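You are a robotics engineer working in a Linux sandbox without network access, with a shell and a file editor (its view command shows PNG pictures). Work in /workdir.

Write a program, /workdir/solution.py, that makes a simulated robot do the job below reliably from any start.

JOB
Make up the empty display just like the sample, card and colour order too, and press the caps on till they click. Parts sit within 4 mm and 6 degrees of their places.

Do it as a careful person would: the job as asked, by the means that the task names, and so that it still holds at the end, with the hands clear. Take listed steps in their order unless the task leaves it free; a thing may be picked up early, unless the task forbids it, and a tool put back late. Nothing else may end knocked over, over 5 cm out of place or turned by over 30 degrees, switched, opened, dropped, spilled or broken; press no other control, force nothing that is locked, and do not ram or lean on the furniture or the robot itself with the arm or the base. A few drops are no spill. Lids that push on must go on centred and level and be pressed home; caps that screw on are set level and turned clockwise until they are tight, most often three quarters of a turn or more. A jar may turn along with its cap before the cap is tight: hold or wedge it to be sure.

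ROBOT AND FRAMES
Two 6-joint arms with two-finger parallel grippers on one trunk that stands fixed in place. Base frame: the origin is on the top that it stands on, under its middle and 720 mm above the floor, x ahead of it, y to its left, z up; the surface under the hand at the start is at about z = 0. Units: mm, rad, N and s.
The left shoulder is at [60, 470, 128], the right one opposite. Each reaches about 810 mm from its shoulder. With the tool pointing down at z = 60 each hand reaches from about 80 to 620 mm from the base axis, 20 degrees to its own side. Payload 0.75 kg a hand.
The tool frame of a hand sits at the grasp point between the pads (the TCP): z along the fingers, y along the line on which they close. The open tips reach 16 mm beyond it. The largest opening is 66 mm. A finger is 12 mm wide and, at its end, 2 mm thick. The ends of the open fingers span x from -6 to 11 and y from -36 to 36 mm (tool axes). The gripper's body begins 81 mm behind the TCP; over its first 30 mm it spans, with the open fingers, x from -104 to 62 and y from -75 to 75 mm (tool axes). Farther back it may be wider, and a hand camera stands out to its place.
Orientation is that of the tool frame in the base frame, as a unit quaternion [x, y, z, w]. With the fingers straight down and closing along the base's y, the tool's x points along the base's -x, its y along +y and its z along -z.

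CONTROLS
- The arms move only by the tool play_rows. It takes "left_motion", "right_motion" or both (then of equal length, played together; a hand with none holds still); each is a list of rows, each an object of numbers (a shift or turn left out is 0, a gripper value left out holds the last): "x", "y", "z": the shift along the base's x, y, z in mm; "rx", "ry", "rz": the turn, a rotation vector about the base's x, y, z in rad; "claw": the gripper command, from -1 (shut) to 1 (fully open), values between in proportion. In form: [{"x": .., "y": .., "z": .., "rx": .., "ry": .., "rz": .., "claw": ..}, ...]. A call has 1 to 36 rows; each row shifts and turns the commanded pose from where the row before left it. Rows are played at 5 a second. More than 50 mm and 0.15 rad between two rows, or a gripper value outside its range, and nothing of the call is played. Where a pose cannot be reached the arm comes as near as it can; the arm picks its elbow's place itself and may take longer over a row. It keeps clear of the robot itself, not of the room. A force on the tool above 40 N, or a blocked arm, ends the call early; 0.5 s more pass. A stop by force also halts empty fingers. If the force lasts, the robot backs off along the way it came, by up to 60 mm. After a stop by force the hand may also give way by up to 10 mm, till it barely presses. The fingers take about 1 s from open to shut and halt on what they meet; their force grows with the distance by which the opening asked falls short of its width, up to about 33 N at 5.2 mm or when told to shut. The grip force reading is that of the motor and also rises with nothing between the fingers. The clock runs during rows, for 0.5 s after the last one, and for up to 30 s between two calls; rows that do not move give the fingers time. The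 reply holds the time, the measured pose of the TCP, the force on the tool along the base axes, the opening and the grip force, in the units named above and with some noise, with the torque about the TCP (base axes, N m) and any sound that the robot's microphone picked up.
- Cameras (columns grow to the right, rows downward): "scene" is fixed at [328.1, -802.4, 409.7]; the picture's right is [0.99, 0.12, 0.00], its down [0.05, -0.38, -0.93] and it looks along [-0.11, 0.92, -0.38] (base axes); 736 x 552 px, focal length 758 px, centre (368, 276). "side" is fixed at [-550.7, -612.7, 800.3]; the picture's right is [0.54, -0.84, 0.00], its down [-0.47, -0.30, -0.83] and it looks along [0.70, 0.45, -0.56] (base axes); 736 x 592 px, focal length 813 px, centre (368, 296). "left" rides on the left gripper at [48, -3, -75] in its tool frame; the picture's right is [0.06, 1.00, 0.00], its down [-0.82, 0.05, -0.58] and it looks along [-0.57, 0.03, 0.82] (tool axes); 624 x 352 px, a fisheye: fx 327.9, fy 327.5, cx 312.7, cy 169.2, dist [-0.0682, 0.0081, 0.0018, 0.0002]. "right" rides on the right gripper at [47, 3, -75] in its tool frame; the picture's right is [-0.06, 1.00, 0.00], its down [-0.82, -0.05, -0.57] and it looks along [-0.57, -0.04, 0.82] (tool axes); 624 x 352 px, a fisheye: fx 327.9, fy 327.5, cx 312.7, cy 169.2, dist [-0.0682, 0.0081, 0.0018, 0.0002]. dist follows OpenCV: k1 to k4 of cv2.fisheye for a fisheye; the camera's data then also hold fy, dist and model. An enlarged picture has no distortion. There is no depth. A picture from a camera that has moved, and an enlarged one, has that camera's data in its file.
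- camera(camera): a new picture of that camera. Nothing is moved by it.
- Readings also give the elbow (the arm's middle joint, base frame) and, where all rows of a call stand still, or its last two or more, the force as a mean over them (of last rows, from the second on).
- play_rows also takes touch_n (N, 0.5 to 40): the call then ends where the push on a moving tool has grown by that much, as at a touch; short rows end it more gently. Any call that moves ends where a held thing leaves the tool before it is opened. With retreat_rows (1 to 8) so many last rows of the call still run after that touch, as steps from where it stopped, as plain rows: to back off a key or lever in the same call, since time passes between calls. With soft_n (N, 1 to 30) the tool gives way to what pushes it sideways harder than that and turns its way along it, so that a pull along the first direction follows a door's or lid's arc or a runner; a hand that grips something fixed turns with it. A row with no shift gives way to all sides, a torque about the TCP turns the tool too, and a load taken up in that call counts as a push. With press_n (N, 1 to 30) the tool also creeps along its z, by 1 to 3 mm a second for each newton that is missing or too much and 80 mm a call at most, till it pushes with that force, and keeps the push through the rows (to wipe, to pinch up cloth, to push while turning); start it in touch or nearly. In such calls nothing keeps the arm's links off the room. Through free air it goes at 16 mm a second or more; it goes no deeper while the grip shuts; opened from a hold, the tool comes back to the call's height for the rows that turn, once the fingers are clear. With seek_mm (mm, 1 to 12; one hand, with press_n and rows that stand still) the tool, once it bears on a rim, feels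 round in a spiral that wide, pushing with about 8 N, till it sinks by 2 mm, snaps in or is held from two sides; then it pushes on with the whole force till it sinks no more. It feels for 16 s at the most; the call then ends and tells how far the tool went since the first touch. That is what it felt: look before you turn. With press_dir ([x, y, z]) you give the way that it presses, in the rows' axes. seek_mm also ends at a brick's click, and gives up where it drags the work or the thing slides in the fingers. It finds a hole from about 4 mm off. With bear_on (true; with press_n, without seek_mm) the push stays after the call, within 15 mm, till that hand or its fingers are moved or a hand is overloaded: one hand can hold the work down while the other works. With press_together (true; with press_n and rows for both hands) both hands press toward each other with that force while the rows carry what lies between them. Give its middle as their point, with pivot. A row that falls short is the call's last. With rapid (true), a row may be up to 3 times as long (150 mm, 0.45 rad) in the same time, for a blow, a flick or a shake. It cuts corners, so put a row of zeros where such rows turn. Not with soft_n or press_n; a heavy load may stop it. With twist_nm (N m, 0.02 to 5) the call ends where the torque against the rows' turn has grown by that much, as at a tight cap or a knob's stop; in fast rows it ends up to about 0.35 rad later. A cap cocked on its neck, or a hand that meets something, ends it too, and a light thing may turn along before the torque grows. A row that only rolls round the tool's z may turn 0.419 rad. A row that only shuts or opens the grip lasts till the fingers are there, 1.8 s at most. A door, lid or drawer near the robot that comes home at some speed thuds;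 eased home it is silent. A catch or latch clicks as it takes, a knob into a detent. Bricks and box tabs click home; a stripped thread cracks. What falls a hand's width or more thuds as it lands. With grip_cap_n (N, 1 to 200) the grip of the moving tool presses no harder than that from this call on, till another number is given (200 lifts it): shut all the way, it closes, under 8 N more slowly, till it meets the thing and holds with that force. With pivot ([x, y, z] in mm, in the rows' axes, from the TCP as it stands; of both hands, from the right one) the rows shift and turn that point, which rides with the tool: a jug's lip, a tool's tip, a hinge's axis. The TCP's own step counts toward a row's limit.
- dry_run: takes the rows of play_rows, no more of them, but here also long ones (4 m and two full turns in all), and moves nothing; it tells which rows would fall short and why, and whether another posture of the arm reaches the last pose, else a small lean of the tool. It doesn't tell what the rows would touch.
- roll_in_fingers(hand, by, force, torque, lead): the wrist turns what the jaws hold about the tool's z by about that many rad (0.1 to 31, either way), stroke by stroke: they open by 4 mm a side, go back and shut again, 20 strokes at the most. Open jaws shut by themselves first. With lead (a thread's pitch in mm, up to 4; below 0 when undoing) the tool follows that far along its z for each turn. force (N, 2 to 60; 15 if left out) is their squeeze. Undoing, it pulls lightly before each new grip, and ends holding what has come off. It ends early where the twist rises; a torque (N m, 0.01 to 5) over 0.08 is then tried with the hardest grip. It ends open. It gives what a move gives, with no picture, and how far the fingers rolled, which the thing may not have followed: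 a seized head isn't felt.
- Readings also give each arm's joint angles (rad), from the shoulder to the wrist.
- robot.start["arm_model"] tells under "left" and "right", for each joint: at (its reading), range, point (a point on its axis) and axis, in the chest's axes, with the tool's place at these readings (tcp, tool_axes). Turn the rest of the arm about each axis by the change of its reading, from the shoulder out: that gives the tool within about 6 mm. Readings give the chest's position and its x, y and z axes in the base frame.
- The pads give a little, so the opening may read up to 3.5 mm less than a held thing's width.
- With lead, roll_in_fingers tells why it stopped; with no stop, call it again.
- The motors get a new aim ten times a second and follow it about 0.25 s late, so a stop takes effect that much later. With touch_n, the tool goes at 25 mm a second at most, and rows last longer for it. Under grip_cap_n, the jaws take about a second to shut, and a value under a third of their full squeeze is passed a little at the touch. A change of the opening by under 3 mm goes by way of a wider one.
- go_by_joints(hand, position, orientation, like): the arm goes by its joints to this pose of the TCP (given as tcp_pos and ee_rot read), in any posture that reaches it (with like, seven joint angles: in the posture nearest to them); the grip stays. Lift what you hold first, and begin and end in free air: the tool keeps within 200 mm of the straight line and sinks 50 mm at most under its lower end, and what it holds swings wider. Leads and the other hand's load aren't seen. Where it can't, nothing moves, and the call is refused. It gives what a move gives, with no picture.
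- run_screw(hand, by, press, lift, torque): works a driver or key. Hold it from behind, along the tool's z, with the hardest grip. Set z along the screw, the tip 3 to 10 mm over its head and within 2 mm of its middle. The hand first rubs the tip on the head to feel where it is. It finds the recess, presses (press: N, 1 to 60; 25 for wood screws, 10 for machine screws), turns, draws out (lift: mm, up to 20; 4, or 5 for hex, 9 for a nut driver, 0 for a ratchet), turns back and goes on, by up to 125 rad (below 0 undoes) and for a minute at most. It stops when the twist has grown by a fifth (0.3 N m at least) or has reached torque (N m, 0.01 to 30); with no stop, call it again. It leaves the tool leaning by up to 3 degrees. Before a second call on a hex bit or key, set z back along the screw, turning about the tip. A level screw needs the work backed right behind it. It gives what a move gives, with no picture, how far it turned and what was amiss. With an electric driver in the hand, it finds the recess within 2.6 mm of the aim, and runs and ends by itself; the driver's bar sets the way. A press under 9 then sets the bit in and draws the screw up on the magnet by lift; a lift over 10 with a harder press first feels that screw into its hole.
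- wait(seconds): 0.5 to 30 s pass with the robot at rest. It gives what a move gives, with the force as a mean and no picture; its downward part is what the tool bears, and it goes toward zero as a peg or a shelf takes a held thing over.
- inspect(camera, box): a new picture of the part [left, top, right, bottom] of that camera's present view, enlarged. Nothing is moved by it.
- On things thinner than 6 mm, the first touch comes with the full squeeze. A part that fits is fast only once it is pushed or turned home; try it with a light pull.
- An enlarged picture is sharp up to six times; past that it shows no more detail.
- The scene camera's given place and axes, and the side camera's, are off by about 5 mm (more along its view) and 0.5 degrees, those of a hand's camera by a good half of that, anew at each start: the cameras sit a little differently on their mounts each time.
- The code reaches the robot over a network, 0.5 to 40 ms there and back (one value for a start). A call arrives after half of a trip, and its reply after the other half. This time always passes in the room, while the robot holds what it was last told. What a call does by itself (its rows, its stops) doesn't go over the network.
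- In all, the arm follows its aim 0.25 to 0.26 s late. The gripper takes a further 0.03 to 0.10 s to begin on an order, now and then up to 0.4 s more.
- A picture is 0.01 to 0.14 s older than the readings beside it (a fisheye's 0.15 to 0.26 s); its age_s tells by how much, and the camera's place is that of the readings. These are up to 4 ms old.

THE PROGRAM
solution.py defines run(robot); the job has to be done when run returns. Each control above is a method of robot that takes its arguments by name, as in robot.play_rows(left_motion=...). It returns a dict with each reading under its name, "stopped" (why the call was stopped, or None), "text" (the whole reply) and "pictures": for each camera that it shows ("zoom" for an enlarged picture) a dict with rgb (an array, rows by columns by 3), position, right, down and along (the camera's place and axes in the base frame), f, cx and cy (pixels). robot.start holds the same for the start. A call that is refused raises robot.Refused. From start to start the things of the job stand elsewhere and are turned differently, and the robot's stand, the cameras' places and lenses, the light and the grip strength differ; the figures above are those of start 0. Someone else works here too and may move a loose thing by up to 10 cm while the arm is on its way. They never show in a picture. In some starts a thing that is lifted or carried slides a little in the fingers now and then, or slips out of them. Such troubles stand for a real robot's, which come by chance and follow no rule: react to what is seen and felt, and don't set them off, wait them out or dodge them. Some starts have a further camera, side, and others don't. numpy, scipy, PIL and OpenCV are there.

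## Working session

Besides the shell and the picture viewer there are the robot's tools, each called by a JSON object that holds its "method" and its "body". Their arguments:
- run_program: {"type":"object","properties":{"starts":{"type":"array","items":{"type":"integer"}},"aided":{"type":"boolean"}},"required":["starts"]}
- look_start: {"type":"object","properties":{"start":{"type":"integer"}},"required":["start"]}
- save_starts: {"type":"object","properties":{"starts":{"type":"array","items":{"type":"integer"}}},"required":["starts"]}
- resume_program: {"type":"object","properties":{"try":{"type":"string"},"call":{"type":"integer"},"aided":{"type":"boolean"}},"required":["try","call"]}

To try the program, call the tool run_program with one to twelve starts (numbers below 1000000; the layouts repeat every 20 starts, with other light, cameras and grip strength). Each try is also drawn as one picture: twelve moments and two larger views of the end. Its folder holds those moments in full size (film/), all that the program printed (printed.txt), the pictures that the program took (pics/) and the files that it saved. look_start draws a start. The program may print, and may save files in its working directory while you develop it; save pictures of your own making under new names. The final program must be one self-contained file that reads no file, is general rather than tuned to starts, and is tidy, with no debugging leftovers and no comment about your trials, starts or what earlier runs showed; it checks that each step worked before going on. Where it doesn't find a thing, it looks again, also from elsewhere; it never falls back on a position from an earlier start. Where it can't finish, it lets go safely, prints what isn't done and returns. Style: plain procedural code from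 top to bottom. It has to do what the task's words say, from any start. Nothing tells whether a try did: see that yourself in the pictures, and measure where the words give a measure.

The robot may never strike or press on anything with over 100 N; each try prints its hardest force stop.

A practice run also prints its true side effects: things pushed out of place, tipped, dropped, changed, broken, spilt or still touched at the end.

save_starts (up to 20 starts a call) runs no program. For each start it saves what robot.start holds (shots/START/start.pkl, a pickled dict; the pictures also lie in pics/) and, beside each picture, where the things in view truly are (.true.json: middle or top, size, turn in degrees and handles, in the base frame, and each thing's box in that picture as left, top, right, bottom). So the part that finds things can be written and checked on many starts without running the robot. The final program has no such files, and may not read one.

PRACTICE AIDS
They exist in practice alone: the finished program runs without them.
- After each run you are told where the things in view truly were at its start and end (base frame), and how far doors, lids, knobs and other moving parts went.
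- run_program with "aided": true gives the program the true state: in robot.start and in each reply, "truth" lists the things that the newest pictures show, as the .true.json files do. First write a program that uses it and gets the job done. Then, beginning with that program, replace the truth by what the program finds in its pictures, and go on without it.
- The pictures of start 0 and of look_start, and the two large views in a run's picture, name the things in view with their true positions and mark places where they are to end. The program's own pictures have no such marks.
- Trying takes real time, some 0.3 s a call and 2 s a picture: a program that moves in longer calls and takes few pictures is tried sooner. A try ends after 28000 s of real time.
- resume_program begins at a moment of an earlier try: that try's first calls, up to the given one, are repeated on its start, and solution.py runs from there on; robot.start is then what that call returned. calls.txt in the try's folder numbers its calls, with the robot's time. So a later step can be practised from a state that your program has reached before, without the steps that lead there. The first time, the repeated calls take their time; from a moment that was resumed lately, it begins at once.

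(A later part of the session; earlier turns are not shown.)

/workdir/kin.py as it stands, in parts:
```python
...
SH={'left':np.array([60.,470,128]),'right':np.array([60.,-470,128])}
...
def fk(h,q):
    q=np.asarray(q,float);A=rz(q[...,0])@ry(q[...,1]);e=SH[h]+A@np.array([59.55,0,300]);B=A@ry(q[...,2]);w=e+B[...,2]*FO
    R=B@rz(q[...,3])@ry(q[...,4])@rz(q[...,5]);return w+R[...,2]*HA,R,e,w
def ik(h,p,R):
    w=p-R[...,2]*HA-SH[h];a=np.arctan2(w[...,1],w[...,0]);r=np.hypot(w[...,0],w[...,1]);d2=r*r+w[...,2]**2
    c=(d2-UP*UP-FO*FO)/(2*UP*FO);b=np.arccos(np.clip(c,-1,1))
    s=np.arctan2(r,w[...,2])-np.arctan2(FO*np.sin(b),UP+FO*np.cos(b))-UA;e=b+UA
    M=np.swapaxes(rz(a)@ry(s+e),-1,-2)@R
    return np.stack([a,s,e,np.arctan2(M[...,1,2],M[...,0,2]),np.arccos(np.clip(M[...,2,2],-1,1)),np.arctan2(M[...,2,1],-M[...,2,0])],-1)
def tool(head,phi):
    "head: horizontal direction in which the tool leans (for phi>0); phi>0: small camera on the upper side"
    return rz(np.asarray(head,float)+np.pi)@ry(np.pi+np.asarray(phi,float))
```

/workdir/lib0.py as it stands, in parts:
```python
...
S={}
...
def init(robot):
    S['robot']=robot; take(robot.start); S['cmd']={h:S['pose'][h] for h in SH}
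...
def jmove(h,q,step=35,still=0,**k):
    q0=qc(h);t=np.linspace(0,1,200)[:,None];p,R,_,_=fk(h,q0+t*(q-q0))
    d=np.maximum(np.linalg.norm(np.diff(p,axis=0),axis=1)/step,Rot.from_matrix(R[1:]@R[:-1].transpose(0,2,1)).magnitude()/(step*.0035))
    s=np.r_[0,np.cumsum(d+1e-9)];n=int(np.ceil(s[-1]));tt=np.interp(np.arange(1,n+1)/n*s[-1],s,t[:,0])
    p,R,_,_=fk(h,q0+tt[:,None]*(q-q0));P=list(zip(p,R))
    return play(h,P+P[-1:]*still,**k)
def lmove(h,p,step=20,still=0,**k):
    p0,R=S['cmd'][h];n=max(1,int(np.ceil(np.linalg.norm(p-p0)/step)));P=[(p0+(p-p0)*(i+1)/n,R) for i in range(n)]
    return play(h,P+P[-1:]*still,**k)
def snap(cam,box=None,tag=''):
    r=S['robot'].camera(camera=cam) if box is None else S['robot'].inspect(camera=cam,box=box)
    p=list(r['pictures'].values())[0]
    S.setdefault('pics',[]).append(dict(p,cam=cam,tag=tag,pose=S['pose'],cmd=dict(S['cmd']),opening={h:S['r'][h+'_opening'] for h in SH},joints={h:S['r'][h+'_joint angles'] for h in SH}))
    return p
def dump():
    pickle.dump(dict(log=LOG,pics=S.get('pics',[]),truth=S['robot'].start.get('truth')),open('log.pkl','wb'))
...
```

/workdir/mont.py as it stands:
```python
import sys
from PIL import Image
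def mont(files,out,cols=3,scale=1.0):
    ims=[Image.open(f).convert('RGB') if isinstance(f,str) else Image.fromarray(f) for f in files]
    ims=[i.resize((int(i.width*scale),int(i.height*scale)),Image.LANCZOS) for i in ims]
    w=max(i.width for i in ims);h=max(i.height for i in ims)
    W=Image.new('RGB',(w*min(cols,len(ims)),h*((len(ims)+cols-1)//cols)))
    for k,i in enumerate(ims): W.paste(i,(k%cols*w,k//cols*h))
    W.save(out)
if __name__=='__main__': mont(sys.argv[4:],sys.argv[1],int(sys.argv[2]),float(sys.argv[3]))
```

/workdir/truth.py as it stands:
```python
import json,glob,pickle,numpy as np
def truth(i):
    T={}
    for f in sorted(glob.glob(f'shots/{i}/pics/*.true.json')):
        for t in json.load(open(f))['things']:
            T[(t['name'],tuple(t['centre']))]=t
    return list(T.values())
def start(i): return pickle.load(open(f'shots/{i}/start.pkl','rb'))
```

View /workdir/v/a.png

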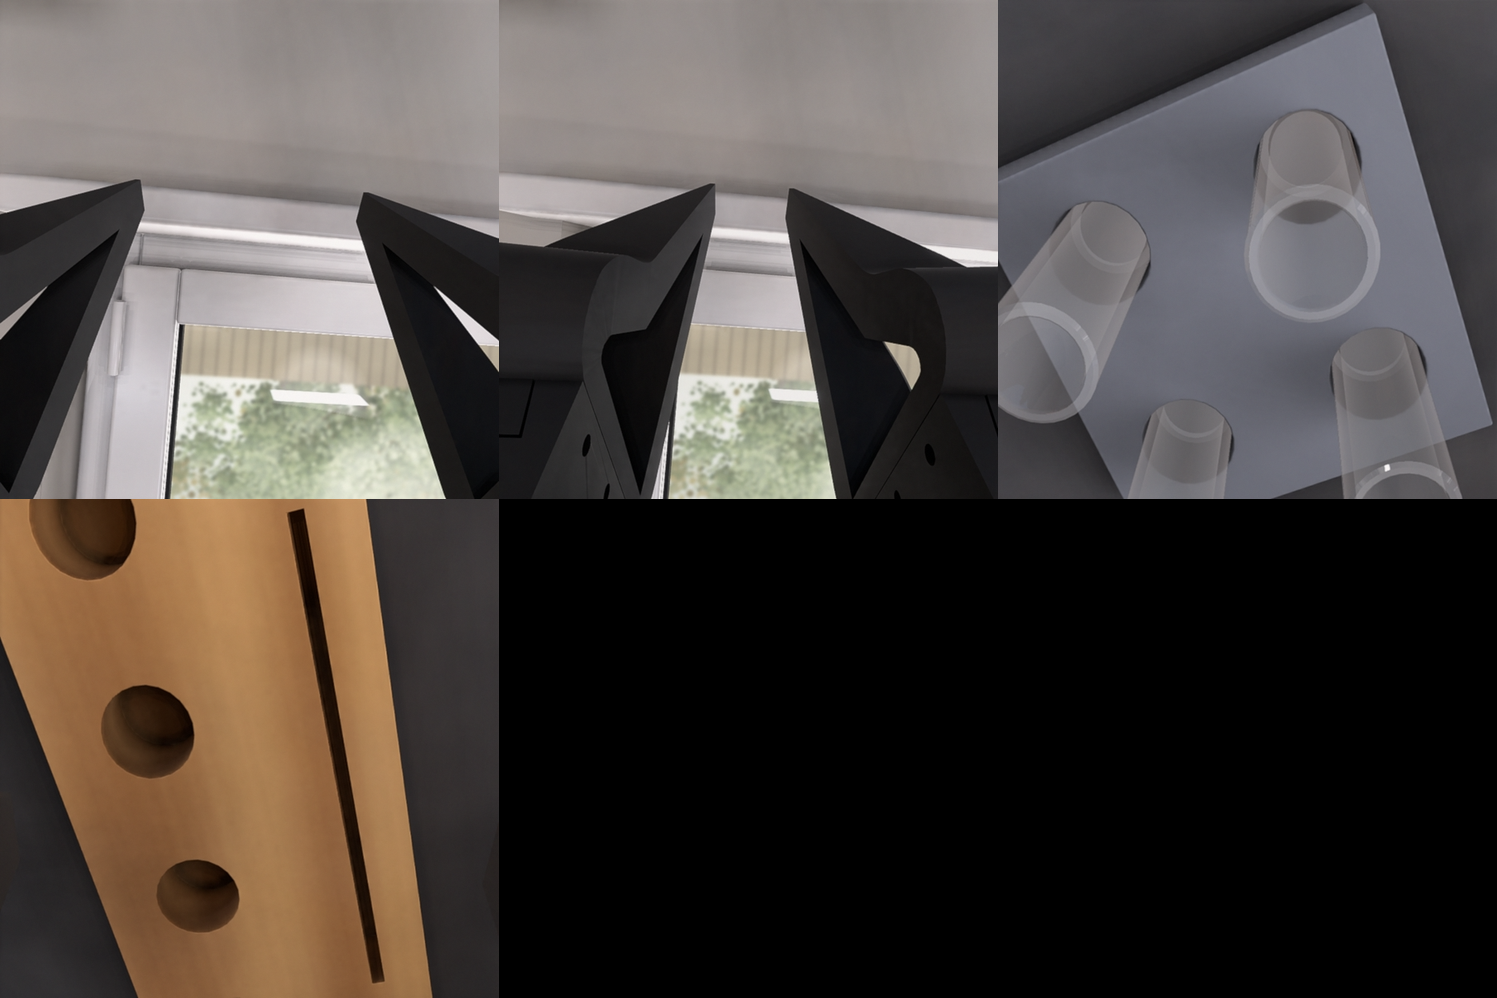

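```bash
cd /workdir && cat > /tmp/chk.py <<'E'
import sys; sys.path.insert(0,'/workdir')
from kin import *
import itertools
from truth import start
np.set_printoptions(precision=2,suppress=True,linewidth=200)
Q=np.array([[1.04,0.03,1.13,-0.32,1.57,-2.51],[1.36,0.42,0.72,-0.84,1.82,-1.93],[1.34,-0.07,1.45,-0.72,1.59,-1.83],[0.16,-0.07,1.36,0.8,1.98,1.54],[0.04,-0.44,1.84,0.79,1.33,2.02],[0.06,-0.81,1.93,0.71,1.53,2.24],[1.16,0.25,0.93,0.22,1.53,2.69]])
park=ik('right',np.array([270.,-480,320]),tool(np.pi,0));print(park)
GP=np.array([[0,36,16],[0,-36,16],[-115,0,-85],[-115,0,-135],[65,0,-70],[0,78,-65],[0,-78,-65],[0,0,-235]])
for order in ([0,1,2,3,4,5,6],[2,1,0,6,3,4,5]):
  L=[park]+[Q[i] for i in order]+[park]
  for a,b in zip(L,L[1:]):
    q=a+np.linspace(0,1,50)[:,None]*(b-a);p,R,e,w=fk('right',q);G=p[:,None]+np.einsum('nij,kj->nki',R,GP)
    print(p[-1],G.reshape(-1,3).min(0),G.reshape(-1,3).max(0))
for i in range(20):
    s=start(i);print(i,s['left_tcp_pos'],s['left_ee_rot'],s['right_tcp_pos'],s['right_ee_rot'],s['chest position'])
E
python3 /tmp/chk.py
```

```text
[-0.05 -0.44  1.69  0.    1.89 -0.05]
[ 326.49 -140.1   372.15] [ 169.6 -558.   304. ] [411.99 -77.56 578.48]
[296.85 -51.82 364.98] [ 121.74 -224.52  340.54] [347.34  32.22 576.59]
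[ 269.98 -151.92  340.21] [  94.35 -227.85  326.12] [313.61  32.22 530.99]
[ 321.11 -294.73  369.9 ] [  94.35 -451.91  279.27] [450.05 -72.04 540.75]
[ 346.12 -320.67  349.36] [ 253.24 -485.96  314.15] [ 412.84 -268.5   540.14]
[ 218.96 -330.15  376.03] [ 127.59 -489.53  314.15] [ 395.81 -294.22  532.13]
[216.16  -2.45 341.28] [ 127.59 -489.53  327.08] [354.05  22.6  584.01]
[ 270. -480.  320.] [ 140.78 -558.    304.  ] [434.23  22.6  571.42]
[ 269.98 -151.92  340.21] [  94.35 -558.    296.45] [394.59 -72.04 555.  ]
[296.85 -51.82 364.98] [  94.35 -227.85  326.12] [313.61  32.22 530.99]
[ 326.49 -140.1   372.15] [ 121.74 -224.52  340.54] [347.34  32.22 576.59]
[216.16  -2.45 341.28] [ 140.78 -224.52  315.22] [357.29  22.6  576.59]
[ 321.11 -294.73  369.9 ] [ 140.78 -451.91  325.  ] [415.17  22.6  551.94]
[ 346.12 -320.67  349.36] [ 253.24 -485.96  314.15] [ 412.84 -268.5   540.14]
[ 218.96 -330.15  376.03] [ 127.59 -489.53  314.15] [ 395.81 -294.22  532.13]
[ 270. -480.  320.] [ 127.59 -558.    302.18] [ 385.   -303.62  555.63]
0 [290.6, -6.7, 207.0] [0.0, 1.0, 0.019, -0.01] [281.8, -309.7, 329.4] [-0.001, 1.0, -0.003, -0.003] [0.1, -0.1, 127.8]
1 [360.7, 212.1, 224.4] [0.0, 1.0, 0.004, -0.004] [337.7, -106.5, 223.0] [-0.001, 1.0, -0.004, -0.003] [-0.1, 0.1, 128.0]
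2 [289.9, 10.7, 222.0] [0.001, 1.0, 0.006, -0.003] [273.5, -225.3, 327.5] [-0.001, 1.0, -0.003, -0.004] [-0.0, -0.0, 127.8]
3 [290.3, 6.4, 221.7] [0.001, 1.0, 0.006, -0.003] [292.3, -346.6, 310.5] [0.0, 1.0, -0.002, -0.003] [0.1, 0.0, 128.0]
4 [347.5, 69.8, 221.7] [0.001, 1.0, 0.006, -0.004] [369.3, -196.9, 223.7] [0.0, 1.0, -0.004, -0.004] [0.2, -0.1, 128.0]
5 [327.5, 136.0, 223.2] [0.0, 1.0, 0.005, -0.003] [322.8, -145.9, 274.9] [0.0, 1.0, -0.003, -0.002] [-0.1, -0.1, 128.1]
6 [341.7, 93.4, 223.1] [0.001, 1.0, 0.004, -0.004] [319.2, -153.6, 260.1] [0.0, 1.0, -0.004, -0.003] [-0.1, 0.1, 127.9]
7 [352.4, 34.9, 223.0] [0.002, 1.0, 0.004, -0.003] [342.1, -240.5, 245.8] [-0.001, 1.0, -0.003, -0.004] [0.1, 0.1, 128.0]
8 [352.7, 36.6, 221.7] [0.0, 1.0, 0.006, -0.004] [323.4, -339.8, 329.3] [0.0, 1.0, -0.003, -0.003] [0.0, -0.0, 127.9]
9 [343.4, 87.4, 222.3] [0.001, 1.0, 0.005, -0.004] [295.0, -196.2, 299.6] [-0.001, 1.0, -0.004, -0.003] [0.1, 0.0, 128.0]
10 [318.5, 156.2, 280.9] [0.001, 1.0, 0.004, -0.003] [336.3, -111.8, 247.9] [0.0, 1.0, -0.004, -0.002] [-0.0, 0.1, 128.0]
11 [317.2, 158.1, 246.9] [0.001, 1.0, 0.005, -0.004] [318.6, -153.4, 258.5] [0.001, 1.0, -0.004, -0.003] [0.1, 0.0, 128.0]
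12 [395.7, 470.4, 204.5] [0.001, 1.0, -0.001, -0.004] [319.3, -367.9, 326.8] [0.0, 1.0, 0.0, -0.004] [-0.0, -0.1, 128.0]
13 [337.9, 108.2, 256.0] [0.001, 1.0, 0.005, -0.004] [326.2, -137.4, 223.4] [0.0, 1.0, -0.005, -0.004] [-0.1, 0.2, 128.1]
14 [308.7, 174.4, 245.7] [0.002, 1.0, 0.004, -0.004] [326.8, -136.7, 224.3] [0.0, 1.0, -0.004, -0.003] [-0.1, -0.0, 127.9]
15 [330.7, 127.3, 223.8] [0.001, 1.0, 0.004, -0.003] [354.0, -223.1, 224.5] [-0.001, 1.0, -0.004, -0.004] [-0.1, -0.0, 127.9]
16 [342.6, 92.2, 246.6] [0.0, 1.0, 0.005, -0.003] [345.6, -235.6, 244.8] [-0.001, 1.0, -0.003, -0.004] [-0.1, -0.0, 128.0]
17 [348.6, 64.0, 221.4] [0.001, 1.0, 0.006, -0.004] [417.7, -328.2, 224.4] [0.0, 1.0, -0.003, -0.004] [0.1, -0.3, 128.0]
18 [279.5, 77.5, 269.4] [0.001, 1.0, 0.006, -0.003] [317.4, -157.5, 223.3] [0.0, 1.0, -0.005, -0.004] [0.0, -0.1, 128.0]
19 [367.9, 200.1, 223.3] [0.001, 1.0, 0.004, -0.004] [343.7, -84.8, 222.8] [0.0, 1.0, -0.005, -0.004] [-0.0, -0.1, 128.0]
```

```bash
cd /workdir && cat > solution.py <<'E'
import sys; sys.path.insert(0,'/workdir')
from lib0 import *
Q=np.array([[1.34,-0.07,1.45,-0.72,1.59,-1.83],[1.36,0.42,0.72,-0.84,1.82,-1.93],[1.04,0.03,1.13,-0.32,1.57,-2.51],[1.16,0.25,0.93,0.22,1.53,2.69],[0.16,-0.07,1.36,0.8,1.98,1.54],[0.04,-0.44,1.84,0.79,1.33,2.02],[0.06,-0.81,1.93,0.71,1.53,2.24]])
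PARK=np.array([-0.05,-0.44,1.69,0,1.89,-0.05])
def run(robot):
    init(robot)
    m={'right':np.ones(6),'left':np.array([-1,1,1,-1,1,-1.])}
    for h in SH:
        p=S['cmd'][h][0];lmove(h,np.r_[p[:2],330.],step=35);jmove(h,PARK*m[h])
    for h in SH:
        for q in Q:
            jmove(h,q*m[h],step=40,still=2);snap(h,[80,0,544,352],'survey')
        jmove(h,PARK*m[h],step=40)
    S['pics'].append(dict(start={k:v for k,v in robot.start.items() if k!='pictures'},cams={c:{k:v for k,v in p.items() if k!='rgb'} for c,p in robot.start['pictures'].items()}))
    pickle.dump(dict(pics=S['pics']),open('log.pkl','wb'))
E
df -h /workdir | tail -1
```

```text
/dev/vda        252G  1.8G   80G   3% /
```

{"method": "run_program", "body": {"starts": [0,1,2,3,4,5,6,7,8,9]}}

```text
start 0: the program crashed; ended at 1 s after 2 calls; force stops 0; side effects: none; picture: runs/009_start0/film.png
truly, at the start (base frame, mm): display block middle [231.0, -107.0, 17.0], turned -160.0 degrees; header card middle [496.0, 111.0, 79.0], turned -75.0 degrees; clear tube middle [255.0, 204.0, 52.0], turned -68.0 degrees; brown cone middle [347.0, -237.0, 48.0], turned -88.0 degrees; clear tube middle [274.0, 158.0, 52.0], turned -68.0 degrees; pink cone middle [297.0, -239.0, 48.0], turned -88.0 degrees; clear tube middle [302.0, 223.0, 52.0], turned -68.0 degrees; white cone middle [349.0, -287.0, 48.0], turned -88.0 degrees; clear tube middle [320.0, 176.0, 52.0], turned -68.0 degrees; green cone middle [299.0, -289.0, 48.0], turned -88.0 degrees; brown cap middle [444.0, -261.0, 8.0], turned -12.0 degrees; pink cap middle [397.0, 29.0, 8.0], turned 20.0 degrees; white cap middle [401.0, -157.0, 8.0], turned 87.0 degrees; green cap middle [135.0, -215.0, 8.0], turned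 154.0 degrees; tube rack middle [288.0, 190.0, 15.0], turned -68.0 degrees; card holder middle [494.0, 110.0, 12.0], turned -75.0 degrees
truly, at the end (base frame, mm): display block middle [231.0, -107.0, 17.0], turned -160.0 degrees; header card middle [496.0, 111.0, 79.0], turned -75.0 degrees; clear tube middle [255.0, 204.0, 52.0], turned -68.0 degrees; brown cone middle [347.0, -237.0, 48.0], turned -88.0 degrees; clear tube middle [274.0, 158.0, 52.0], turned -68.0 degrees; pink cone middle [297.0, -239.0, 48.0], turned -88.0 degrees; clear tube middle [302.0, 223.0, 52.0], turned -68.0 degrees; white cone middle [349.0, -287.0, 48.0], turned -88.0 degrees; clear tube middle [320.0, 176.0, 52.0], turned -68.0 degrees; green cone middle [299.0, -289.0, 48.0], turned -88.0 degrees; brown cap middle [444.0, -261.0, 8.0], turned -12.0 degrees; pink cap middle [397.0, 29.0, 8.0], turned 20.0 degrees; white cap middle [401.0, -157.0, 8.0], turned 87.0 degrees; green cap middle [135.0, -215.0, 8.0], turned 154.0 degrees; tube rack middle [288.0, 190.0, 15.0], turned -68.0 degrees; card holder middle [494.0, 110.0, 12.0], turned -75.0 degrees
Traceback (most recent call last):
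  File "solution.py", line 9, in run
    p=S['cmd'][h][0];lmove(h,np.r_[p[:2],330.],step=35);jmove(h,PARK*m[h])
                                                        ~~~~~^^^^^^^^^^^^^
  File "/workdir/lib0.py", line 31, in jmove
    return play(h,P+P[-1:]*still,**k)
  File "/workdir/lib0.py", line 22, in play
    r=take(S['robot'].play_rows(**{h+'_motion':rows},**k))
           ~~~~~~~~~~~~~~~~~~~~^^^^^^^^^^^^^^^^^^^^^^^^^^
Refused: row 1 steps farther than a row can; nothing moved

start 1: the program ran to its end; ended at 65 s after 36 calls; force stops 0; side effects: none; picture: runs/009_start1/film.png
truly, at the start (base frame, mm): display block middle [117.0, 238.0, 17.0], turned 47.0 degrees; header card middle [469.0, 159.0, 79.0], turned -86.0 degrees; clear tube middle [265.0, 313.0, 52.0], turned -94.0 degrees; brown cone middle [426.0, -166.0, 48.0], turned -96.0 degrees; clear tube middle [261.0, 263.0, 52.0], turned -94.0 degrees; pink cone middle [377.0, -161.0, 48.0], turned -96.0 degrees; clear tube middle [315.0, 309.0, 52.0], turned -94.0 degrees; white cone middle [421.0, -216.0, 48.0], turned -96.0 degrees; clear tube middle [311.0, 259.0, 52.0], turned -94.0 degrees; green cone middle [372.0, -211.0, 48.0], turned -96.0 degrees; brown cap middle [337.0, 113.0, 8.0], turned 105.0 degrees; pink cap middle [349.0, 178.0, 8.0], turned -85.0 degrees; white cap middle [285.0, -268.0, 8.0], turned 10.0 degrees; green cap middle [382.0, 64.0, 8.0], turned 91.0 degrees; tube rack middle [288.0, 286.0, 15.0], turned -94.0 degrees; cone rack middle [399.0, -189.0, 14.0], turned -96.0 degrees
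truly, at the end (base frame, mm): display block middle [117.0, 238.0, 17.0], turned 47.0 degrees; header card middle [469.0, 159.0, 79.0], turned -86.0 degrees; clear tube middle [265.0, 313.0, 52.0], turned -94.0 degrees; brown cone middle [426.0, -166.0, 48.0], turned -96.0 degrees; clear tube middle [261.0, 263.0, 52.0], turned -94.0 degrees; pink cone middle [377.0, -161.0, 48.0], turned -96.0 degrees; clear tube middle [315.0, 309.0, 52.0], turned -94.0 degrees; white cone middle [421.0, -216.0, 48.0], turned -96.0 degrees; clear tube middle [311.0, 259.0, 52.0], turned -94.0 degrees; green cone middle [372.0, -211.0, 48.0], turned -96.0 degrees; brown cap middle [337.0, 113.0, 8.0], turned 105.0 degrees; pink cap middle [349.0, 178.0, 8.0], turned -85.0 degrees; white cap middle [285.0, -268.0, 8.0], turned 10.0 degrees; green cap middle [382.0, 64.0, 8.0], turned 91.0 degrees; tube rack middle [288.0, 286.0, 15.0], turned -94.0 degrees; cone rack middle [399.0, -189.0, 14.0], turned -96.0 degrees

start 2: the program crashed; ended at 1 s after 2 calls; force stops 0; side effects: none; picture: runs/009_start2/film.png
truly, at the start (base frame, mm): display block middle [222.0, -4.0, 17.0], turned -52.0 degrees; header card middle [444.0, 163.0, 79.0], turned -70.0 degrees; clear tube middle [188.0, 260.0, 52.0], turned -123.0 degrees; brown cone middle [294.0, -261.0, 48.0], turned -73.0 degrees; clear tube middle [161.0, 218.0, 52.0], turned -123.0 degrees; pink cone middle [246.0, -276.0, 48.0], turned -73.0 degrees; clear tube middle [230.0, 233.0, 52.0], turned -123.0 degrees; white cone middle [309.0, -309.0, 48.0], turned -73.0 degrees; clear tube middle [203.0, 191.0, 52.0], turned -123.0 degrees; green cone middle [261.0, -323.0, 48.0], turned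 -73.0 degrees; brown cap middle [373.0, -158.0, 8.0], turned -20.0 degrees; pink cap middle [296.0, -163.0, 8.0], turned -107.0 degrees; white cap middle [421.0, -148.0, 8.0], turned -91.0 degrees; green cap middle [80.0, -84.0, 8.0], turned -90.0 degrees; card holder middle [442.0, 162.0, 12.0], turned -70.0 degrees; tube rack middle [195.0, 225.0, 15.0], turned -123.0 degrees
truly, at the end (base frame, mm): display block middle [222.0, -4.0, 17.0], turned -52.0 degrees; header card middle [444.0, 163.0, 79.0], turned -70.0 degrees; clear tube middle [188.0, 260.0, 52.0], turned -123.0 degrees; brown cone middle [294.0, -261.0, 48.0], turned -73.0 degrees; clear tube middle [161.0, 218.0, 52.0], turned -123.0 degrees; pink cone middle [246.0, -276.0, 48.0], turned -73.0 degrees; clear tube middle [230.0, 233.0, 52.0], turned -123.0 degrees; white cone middle [309.0, -309.0, 48.0], turned -73.0 degrees; clear tube middle [203.0, 191.0, 52.0], turned -123.0 degrees; green cone middle [261.0, -323.0, 48.0], turned -73.0 degrees; brown cap middle [373.0, -158.0, 8.0], turned -20.0 degrees; pink cap middle [296.0, -163.0, 8.0], turned -107.0 degrees; white cap middle [421.0, -148.0, 8.0], turned -91.0 degrees; green cap middle [80.0, -84.0, 8.0], turned -90.0 degrees; card holder middle [442.0, 162.0, 12.0], turned -70.0 degrees; cone rack middle [277.0, -292.0, 14.0], turned -73.0 degrees
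Traceback (most recent call last):
  File "solution.py", line 9, in run
    p=S['cmd'][h][0];lmove(h,np.r_[p[:2],330.],step=35);jmove(h,PARK*m[h])
                                                        ~~~~~^^^^^^^^^^^^^
  File "/workdir/lib0.py", line 31, in jmove
    return play(h,P+P[-1:]*still,**k)
  File "/workdir/lib0.py", line 22, in play
    r=take(S['robot'].play_rows(**{h+'_motion':rows},**k))
           ~~~~~~~~~~~~~~~~~~~~^^^^^^^^^^^^^^^^^^^^^^^^^^
Refused: row 1 steps farther than a row can; nothing moved

start 3: the program crashed; ended at 1 s after 2 calls; force stops 0; side effects: none; picture: runs/009_start3/film.png
truly, at the start (base frame, mm): display block middle [200.0, -156.0, 17.0], turned 77.0 degrees; header card middle [402.0, 172.0, 79.0], turned -70.0 degrees; clear tube middle [220.0, 139.0, 52.0], turned -60.0 degrees; brown cone middle [417.0, -305.0, 48.0], turned -88.0 degrees; clear tube middle [246.0, 96.0, 52.0], turned -60.0 degrees; pink cone middle [367.0, -307.0, 48.0], turned -88.0 degrees; clear tube middle [263.0, 165.0, 52.0], turned -60.0 degrees; white cone middle [419.0, -355.0, 48.0], turned -88.0 degrees; clear tube middle [289.0, 121.0, 52.0], turned -60.0 degrees; green cone middle [369.0, -357.0, 48.0], turned -88.0 degrees; brown cap middle [335.0, -74.0, 8.0], turned 50.0 degrees; pink cap middle [404.0, -457.0, 8.0], turned -62.0 degrees; white cap middle [268.0, 5.0, 8.0], turned -130.0 degrees; green cap middle [118.0, 43.0, 8.0], turned -112.0 degrees; tube rack middle [255.0, 130.0, 15.0], turned -60.0 degrees; card holder middle [400.0, 171.0, 12.0], turned -70.0 degrees
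truly, at the end (base frame, mm): display block middle [200.0, -156.0, 17.0], turned 77.0 degrees; header card middle [402.0, 172.0, 79.0], turned -70.0 degrees; clear tube middle [220.0, 139.0, 52.0], turned -60.0 degrees; brown cone middle [417.0, -305.0, 48.0], turned -88.0 degrees; clear tube middle [246.0, 96.0, 52.0], turned -60.0 degrees; pink cone middle [367.0, -307.0, 48.0], turned -88.0 degrees; clear tube middle [263.0, 165.0, 52.0], turned -60.0 degrees; white cone middle [419.0, -355.0, 48.0], turned -88.0 degrees; clear tube middle [289.0, 121.0, 52.0], turned -60.0 degrees; green cone middle [369.0, -357.0, 48.0], turned -88.0 degrees; brown cap middle [335.0, -74.0, 8.0], turned 50.0 degrees; pink cap middle [404.0, -457.0, 8.0], turned -62.0 degrees; white cap middle [268.0, 5.0, 8.0], turned -130.0 degrees; green cap middle [118.0, 43.0, 8.0], turned -112.0 degrees; tube rack middle [255.0, 130.0, 15.0], turned -60.0 degrees; card holder middle [400.0, 171.0, 12.0], turned -70.0 degrees
Traceback (most recent call last):
  File "solution.py", line 9, in run
    p=S['cmd'][h][0];lmove(h,np.r_[p[:2],330.],step=35);jmove(h,PARK*m[h])
                                                        ~~~~~^^^^^^^^^^^^^
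  File "/workdir/lib0.py", line 31, in jmove
    return play(h,P+P[-1:]*still,**k)
  File "/workdir/lib0.py", line 22, in play
    r=take(S['robot'].play_rows(**{h+'_motion':rows},**k))
           ~~~~~~~~~~~~~~~~~~~~^^^^^^^^^^^^^^^^^^^^^^^^^^
Refused: row 1 steps farther than a row can; nothing moved

start 4: the program ran to its end; ended at 67 s after 36 calls; force stops 0; side effects: none; picture: runs/009_start4/film.png
truly, at the start (base frame, mm): display block middle [424.0, 1.0, 17.0], turned -19.0 degrees; header card middle [397.0, 195.0, 79.0], turned -88.0 degrees; clear tube middle [256.0, 231.0, 52.0], turned -116.0 degrees; brown cone middle [365.0, -191.0, 48.0], turned -60.0 degrees; clear tube middle [234.0, 186.0, 52.0], turned -116.0 degrees; pink cone middle [321.0, -216.0, 48.0], turned -60.0 degrees; clear tube middle [301.0, 209.0, 52.0], turned -116.0 degrees; white cone middle [390.0, -235.0, 48.0], turned -60.0 degrees; clear tube middle [279.0, 164.0, 52.0], turned -116.0 degrees; green cone middle [346.0, -259.0, 48.0], turned -60.0 degrees; brown cap middle [285.0, -109.0, 8.0], turned -169.0 degrees; pink cap middle [231.0, -333.0, 8.0], turned -79.0 degrees; white cap middle [221.0, -61.0, 8.0], turned 123.0 degrees; green cap middle [139.0, -236.0, 8.0], turned -114.0 degrees; cone rack middle [356.0, -225.0, 14.0], turned -60.0 degrees; card holder middle [395.0, 195.0, 12.0], turned -88.0 degrees
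truly, at the end (base frame, mm): display block middle [424.0, 1.0, 17.0], turned -19.0 degrees; header card middle [397.0, 195.0, 79.0], turned -88.0 degrees; clear tube middle [256.0, 231.0, 52.0], turned -116.0 degrees; brown cone middle [365.0, -191.0, 48.0], turned -60.0 degrees; clear tube middle [234.0, 186.0, 52.0], turned -116.0 degrees; pink cone middle [321.0, -216.0, 48.0], turned -60.0 degrees; clear tube middle [301.0, 209.0, 52.0], turned -116.0 degrees; white cone middle [390.0, -235.0, 48.0], turned -60.0 degrees; clear tube middle [279.0, 164.0, 52.0], turned -116.0 degrees; green cone middle [346.0, -259.0, 48.0], turned -60.0 degrees; brown cap middle [285.0, -109.0, 8.0], turned -169.0 degrees; pink cap middle [231.0, -333.0, 8.0], turned -79.0 degrees; white cap middle [221.0, -61.0, 8.0], turned 123.0 degrees; green cap middle [139.0, -236.0, 8.0], turned -114.0 degrees; tube rack middle [268.0, 198.0, 15.0], turned -116.0 degrees; cone rack middle [356.0, -225.0, 14.0], turned -60.0 degrees

start 5: the program ran to its end; ended at 65 s after 36 calls; force stops 0; side effects: none; picture: runs/009_start5/film.png
truly, at the start (base frame, mm): display block middle [358.0, 10.0, 17.0], turned 33.0 degrees; header card middle [408.0, 225.0, 79.0], turned -92.0 degrees; clear tube middle [251.0, 296.0, 52.0], turned -87.0 degrees; brown cone middle [464.0, -131.0, 48.0], turned -65.0 degrees; clear tube middle [254.0, 246.0, 52.0], turned -87.0 degrees; pink cone middle [419.0, -152.0, 48.0], turned -65.0 degrees; clear tube middle [301.0, 298.0, 52.0], turned -87.0 degrees; white cone middle [485.0, -176.0, 48.0], turned -65.0 degrees; clear tube middle [304.0, 248.0, 52.0], turned -87.0 degrees; green cone middle [440.0, -197.0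, 48.0], turned -65.0 degrees; brown cap middle [165.0, 6.0, 8.0], turned -21.0 degrees; pink cap middle [103.0, -1.0, 8.0], turned -87.0 degrees; white cap middle [346.0, -225.0, 8.0], turned 56.0 degrees; green cap middle [281.0, -261.0, 8.0], turned 33.0 degrees; card holder middle [405.0, 225.0, 12.0], turned -92.0 degrees; tube rack middle [277.0, 272.0, 15.0], turned -87.0 degrees
truly, at the end (base frame, mm): display block middle [358.0, 10.0, 17.0], turned 33.0 degrees; header card middle [408.0, 225.0, 79.0], turned -92.0 degrees; clear tube middle [251.0, 296.0, 52.0], turned -87.0 degrees; brown cone middle [464.0, -131.0, 48.0], turned -65.0 degrees; clear tube middle [254.0, 246.0, 52.0], turned -87.0 degrees; pink cone middle [419.0, -152.0, 48.0], turned -65.0 degrees; clear tube middle [301.0, 298.0, 52.0], turned -87.0 degrees; white cone middle [485.0, -176.0, 48.0], turned -65.0 degrees; clear tube middle [304.0, 248.0, 52.0], turned -87.0 degrees; green cone middle [440.0, -197.0, 48.0], turned -65.0 degrees; brown cap middle [165.0, 6.0, 8.0], turned -21.0 degrees; pink cap middle [103.0, -1.0, 8.0], turned -87.0 degrees; white cap middle [346.0, -225.0, 8.0], turned 56.0 degrees; green cap middle [281.0, -261.0, 8.0], turned 33.0 degrees; tube rack middle [277.0, 272.0, 15.0], turned -87.0 degrees; card holder middle [405.0, 225.0, 12.0], turned -92.0 degrees

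start 6: the program ran to its end; ended at 67 s after 36 calls; force stops 0; side effects: none; picture: runs/009_start6/film.png
truly, at the start (base frame, mm): display block middle [452.0, 16.0, 17.0], turned -88.0 degrees; header card middle [440.0, 253.0, 79.0], turned -72.0 degrees; clear tube middle [238.0, 179.0, 52.0], turned -90.0 degrees; brown cone middle [341.0, -68.0, 48.0], turned -85.0 degrees; clear tube middle [238.0, 129.0, 52.0], turned -90.0 degrees; pink cone middle [291.0, -72.0, 48.0], turned -85.0 degrees; clear tube middle [288.0, 178.0, 52.0], turned -90.0 degrees; white cone middle [345.0, -118.0, 48.0], turned -85.0 degrees; clear tube middle [288.0, 128.0, 52.0], turned -90.0 degrees; green cone middle [295.0, -122.0, 48.0], turned -85.0 degrees; brown cap middle [149.0, 70.0, 8.0], turned -129.0 degrees; pink cap middle [424.0, -150.0, 8.0], turned 116.0 degrees; white cap middle [497.0, -243.0, 8.0], turned 102.0 degrees; green cap middle [217.0, -14.0, 8.0], turned 54.0 degrees; tube rack middle [263.0, 154.0, 15.0], turned -90.0 degrees; cone rack middle [318.0, -95.0, 14.0], turned -85.0 degrees
truly, at the end (base frame, mm): display block middle [452.0, 16.0, 17.0], turned -88.0 degrees; header card middle [440.0, 253.0, 79.0], turned -72.0 degrees; clear tube middle [238.0, 179.0, 52.0], turned -90.0 degrees; brown cone middle [341.0, -68.0, 48.0], turned -85.0 degrees; clear tube middle [238.0, 129.0, 52.0], turned -90.0 degrees; pink cone middle [291.0, -72.0, 48.0], turned -85.0 degrees; clear tube middle [288.0, 178.0, 52.0], turned -90.0 degrees; white cone middle [345.0, -118.0, 48.0], turned -85.0 degrees; clear tube middle [288.0, 128.0, 52.0], turned -90.0 degrees; green cone middle [295.0, -122.0, 48.0], turned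 -85.0 degrees; brown cap middle [149.0, 70.0, 8.0], turned -129.0 degrees; pink cap middle [424.0, -150.0, 8.0], turned 116.0 degrees; white cap middle [497.0, -243.0, 8.0], turned 102.0 degrees; green cap middle [217.0, -14.0, 8.0], turned 54.0 degrees; card holder middle [438.0, 252.0, 12.0], turned -72.0 degrees; tube rack middle [263.0, 154.0, 15.0], turned -90.0 degrees

start 7: the program crashed; ended at 1 s after 2 calls; force stops 0; side effects: none; picture: runs/009_start7/film.png
truly, at the start (base frame, mm): display block middle [237.0, -13.0, 17.0], turned 178.0 degrees; header card middle [434.0, 231.0, 79.0], turned -114.0 degrees; clear tube middle [188.0, 146.0, 52.0], turned -93.0 degrees; brown cone middle [435.0, -161.0, 48.0], turned -93.0 degrees; clear tube middle [185.0, 96.0, 52.0], turned -93.0 degrees; pink cone middle [385.0, -158.0, 48.0], turned -93.0 degrees; clear tube middle [238.0, 144.0, 52.0], turned -93.0 degrees; white cone middle [432.0, -211.0, 48.0], turned -93.0 degrees; clear tube middle [235.0, 94.0, 52.0], turned -93.0 degrees; green cone middle [382.0, -208.0, 48.0], turned -93.0 degrees; brown cap middle [403.0, 58.0, 8.0], turned -14.0 degrees; pink cap middle [213.0, -100.0, 8.0], turned -65.0 degrees; white cap middle [244.0, -253.0, 8.0], turned 135.0 degrees; green cap middle [347.0, 114.0, 8.0], turned 127.0 degrees; cone rack middle [409.0, -185.0, 14.0], turned -93.0 degrees; tube rack middle [212.0, 120.0, 15.0], turned -93.0 degrees
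truly, at the end (base frame, mm): display block middle [237.0, -13.0, 17.0], turned 178.0 degrees; header card middle [434.0, 231.0, 79.0], turned -114.0 degrees; clear tube middle [188.0, 146.0, 52.0], turned -93.0 degrees; brown cone middle [435.0, -161.0, 48.0], turned -93.0 degrees; clear tube middle [185.0, 96.0, 52.0], turned -93.0 degrees; pink cone middle [385.0, -158.0, 48.0], turned -93.0 degrees; clear tube middle [238.0, 144.0, 52.0], turned -93.0 degrees; white cone middle [432.0, -211.0, 48.0], turned -93.0 degrees; clear tube middle [235.0, 94.0, 52.0], turned -93.0 degrees; green cone middle [382.0, -208.0, 48.0], turned -93.0 degrees; brown cap middle [403.0, 58.0, 8.0], turned -14.0 degrees; pink cap middle [213.0, -100.0, 8.0], turned -65.0 degrees; white cap middle [244.0, -253.0, 8.0], turned 135.0 degrees; green cap middle [347.0, 114.0, 8.0], turned 127.0 degrees; cone rack middle [409.0, -185.0, 14.0], turned -93.0 degrees; tube rack middle [212.0, 120.0, 15.0], turned -93.0 degrees
Traceback (most recent call last):
  File "solution.py", line 9, in run
    p=S['cmd'][h][0];lmove(h,np.r_[p[:2],330.],step=35);jmove(h,PARK*m[h])
                                                        ~~~~~^^^^^^^^^^^^^
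  File "/workdir/lib0.py", line 31, in jmove
    return play(h,P+P[-1:]*still,**k)
  File "/workdir/lib0.py", line 22, in play
    r=take(S['robot'].play_rows(**{h+'_motion':rows},**k))
           ~~~~~~~~~~~~~~~~~~~~^^^^^^^^^^^^^^^^^^^^^^^^^^
Refused: row 1 steps farther than a row can; nothing moved

start 8: the program crashed; ended at 1 s after 2 calls; force stops 0; side effects: none; picture: runs/009_start8/film.png
truly, at the start (base frame, mm): display block middle [230.0, -54.0, 17.0], turned -63.0 degrees; header card middle [394.0, 57.0, 79.0], turned -95.0 degrees; clear tube middle [122.0, 198.0, 52.0], turned -63.0 degrees; brown cone middle [276.0, -223.0, 48.0], turned -100.0 degrees; clear tube middle [145.0, 154.0, 52.0], turned -63.0 degrees; pink cone middle [227.0, -215.0, 48.0], turned -100.0 degrees; clear tube middle [167.0, 221.0, 52.0], turned -63.0 degrees; white cone middle [268.0, -272.0, 48.0], turned -100.0 degrees; clear tube middle [189.0, 176.0, 52.0], turned -63.0 degrees; green cone middle [218.0, -264.0, 48.0], turned -100.0 degrees; brown cap middle [46.0, -206.0, 8.0], turned 84.0 degrees; pink cap middle [367.0, -163.0, 8.0], turned 76.0 degrees; white cap middle [50.0, -106.0, 8.0], turned 19.0 degrees; green cap middle [457.0, -233.0, 8.0], turned 153.0 degrees; card holder middle [391.0, 58.0, 12.0], turned -95.0 degrees; sample display middle [525.0, -60.0, 77.0], turned -93.0 degrees
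truly, at the end (base frame, mm): display block middle [230.0, -54.0, 17.0], turned -63.0 degrees; header card middle [394.0, 57.0, 79.0], turned -95.0 degrees; clear tube middle [122.0, 198.0, 52.0], turned -63.0 degrees; brown cone middle [276.0, -223.0, 48.0], turned -100.0 degrees; clear tube middle [145.0, 154.0, 52.0], turned -63.0 degrees; pink cone middle [227.0, -215.0, 48.0], turned -100.0 degrees; clear tube middle [167.0, 221.0, 52.0], turned -63.0 degrees; white cone middle [268.0, -272.0, 48.0], turned -100.0 degrees; clear tube middle [189.0, 176.0, 52.0], turned -63.0 degrees; green cone middle [218.0, -264.0, 48.0], turned -100.0 degrees; brown cap middle [46.0, -206.0, 8.0], turned 84.0 degrees; pink cap middle [367.0, -163.0, 8.0], turned 76.0 degrees; white cap middle [50.0, -106.0, 8.0], turned 19.0 degrees; green cap middle [457.0, -233.0, 8.0], turned 153.0 degrees; card holder middle [391.0, 58.0, 12.0], turned -95.0 degrees; sample display middle [525.0, -60.0, 77.0], turned -93.0 degrees
Traceback (most recent call last):
  File "solution.py", line 9, in run
    p=S['cmd'][h][0];lmove(h,np.r_[p[:2],330.],step=35);jmove(h,PARK*m[h])
                                                        ~~~~~^^^^^^^^^^^^^
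  File "/workdir/lib0.py", line 31, in jmove
    return play(h,P+P[-1:]*still,**k)
  File "/workdir/lib0.py", line 22, in play
    r=take(S['robot'].play_rows(**{h+'_motion':rows},**k))
           ~~~~~~~~~~~~~~~~~~~~^^^^^^^^^^^^^^^^^^^^^^^^^^
Refused: row 1 steps farther than a row can; nothing moved

start 9: the program ran to its end; ended at 65 s after 36 calls; force stops 0; side effects: none; picture: runs/009_start9/film.png
truly, at the start (base frame, mm): display block middle [274.0, -25.0, 17.0], turned 4.0 degrees; header card middle [384.0, 210.0, 79.0], turned -80.0 degrees; clear tube middle [187.0, 244.0, 52.0], turned -70.0 degrees; brown cone middle [471.0, -135.0, 48.0], turned -78.0 degrees; clear tube middle [205.0, 197.0, 52.0], turned -70.0 degrees; pink cone middle [422.0, -145.0, 48.0], turned -78.0 degrees; clear tube middle [234.0, 262.0, 52.0], turned -70.0 degrees; white cone middle [482.0, -184.0, 48.0], turned -78.0 degrees; clear tube middle [252.0, 215.0, 52.0], turned -70.0 degrees; green cone middle [433.0, -194.0, 48.0], turned -78.0 degrees; brown cap middle [327.0, -359.0, 8.0], turned -129.0 degrees; pink cap middle [428.0, 69.0, 8.0], turned 84.0 degrees; white cap middle [67.0, -81.0, 8.0], turned -35.0 degrees; green cap middle [292.0, -167.0, 8.0], turned 23.0 degrees; card holder middle [382.0, 209.0, 12.0], turned -80.0 degrees; tube rack middle [219.0, 229.0, 15.0], turned -70.0 degrees
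truly, at the end (base frame, mm): display block middle [274.0, -25.0, 17.0], turned 4.0 degrees; header card middle [384.0, 210.0, 79.0], turned -80.0 degrees; clear tube middle [187.0, 244.0, 52.0], turned -70.0 degrees; brown cone middle [471.0, -135.0, 48.0], turned -78.0 degrees; clear tube middle [205.0, 197.0, 52.0], turned -70.0 degrees; pink cone middle [422.0, -145.0, 48.0], turned -78.0 degrees; clear tube middle [234.0, 262.0, 52.0], turned -70.0 degrees; white cone middle [482.0, -184.0, 48.0], turned -78.0 degrees; clear tube middle [252.0, 215.0, 52.0], turned -70.0 degrees; green cone middle [433.0, -194.0, 48.0], turned -78.0 degrees; brown cap middle [327.0, -359.0, 8.0], turned -129.0 degrees; pink cap middle [428.0, 69.0, 8.0], turned 84.0 degrees; white cap middle [67.0, -81.0, 8.0], turned -35.0 degrees; green cap middle [292.0, -167.0, 8.0], turned 23.0 degrees; tube rack middle [219.0, 229.0, 15.0], turned -70.0 degrees; card holder middle [382.0, 209.0, 12.0], turned -80.0 degrees
```

```bash
cd /workdir
python3 - <<'E'
import pickle
from mont import mont
P=pickle.load(open('runs/009_start6/log.pkl','rb'))['pics']
mont([p['rgb'] for p in P[:14]],'v/a.png',5,.55)
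print({k:v for k,v in P[0].items() if k in('f','cx','cy','position','right','age_s')}, P[0].keys())
E
```

```text
{'position': array([256.5, 156.1, 409.2]), 'right': array([ 0.1142, -0.9934,  0.0156]), 'f': 282.8, 'cx': 313.4, 'cy': 299.0, 'age_s': 0.163} dict_keys(['position', 'right', 'down', 'along', 'f', 'cx', 'cy', 'age_s', 'rgb', 'cam', 'tag', 'pose', 'cmd', 'opening', 'joints'])
```

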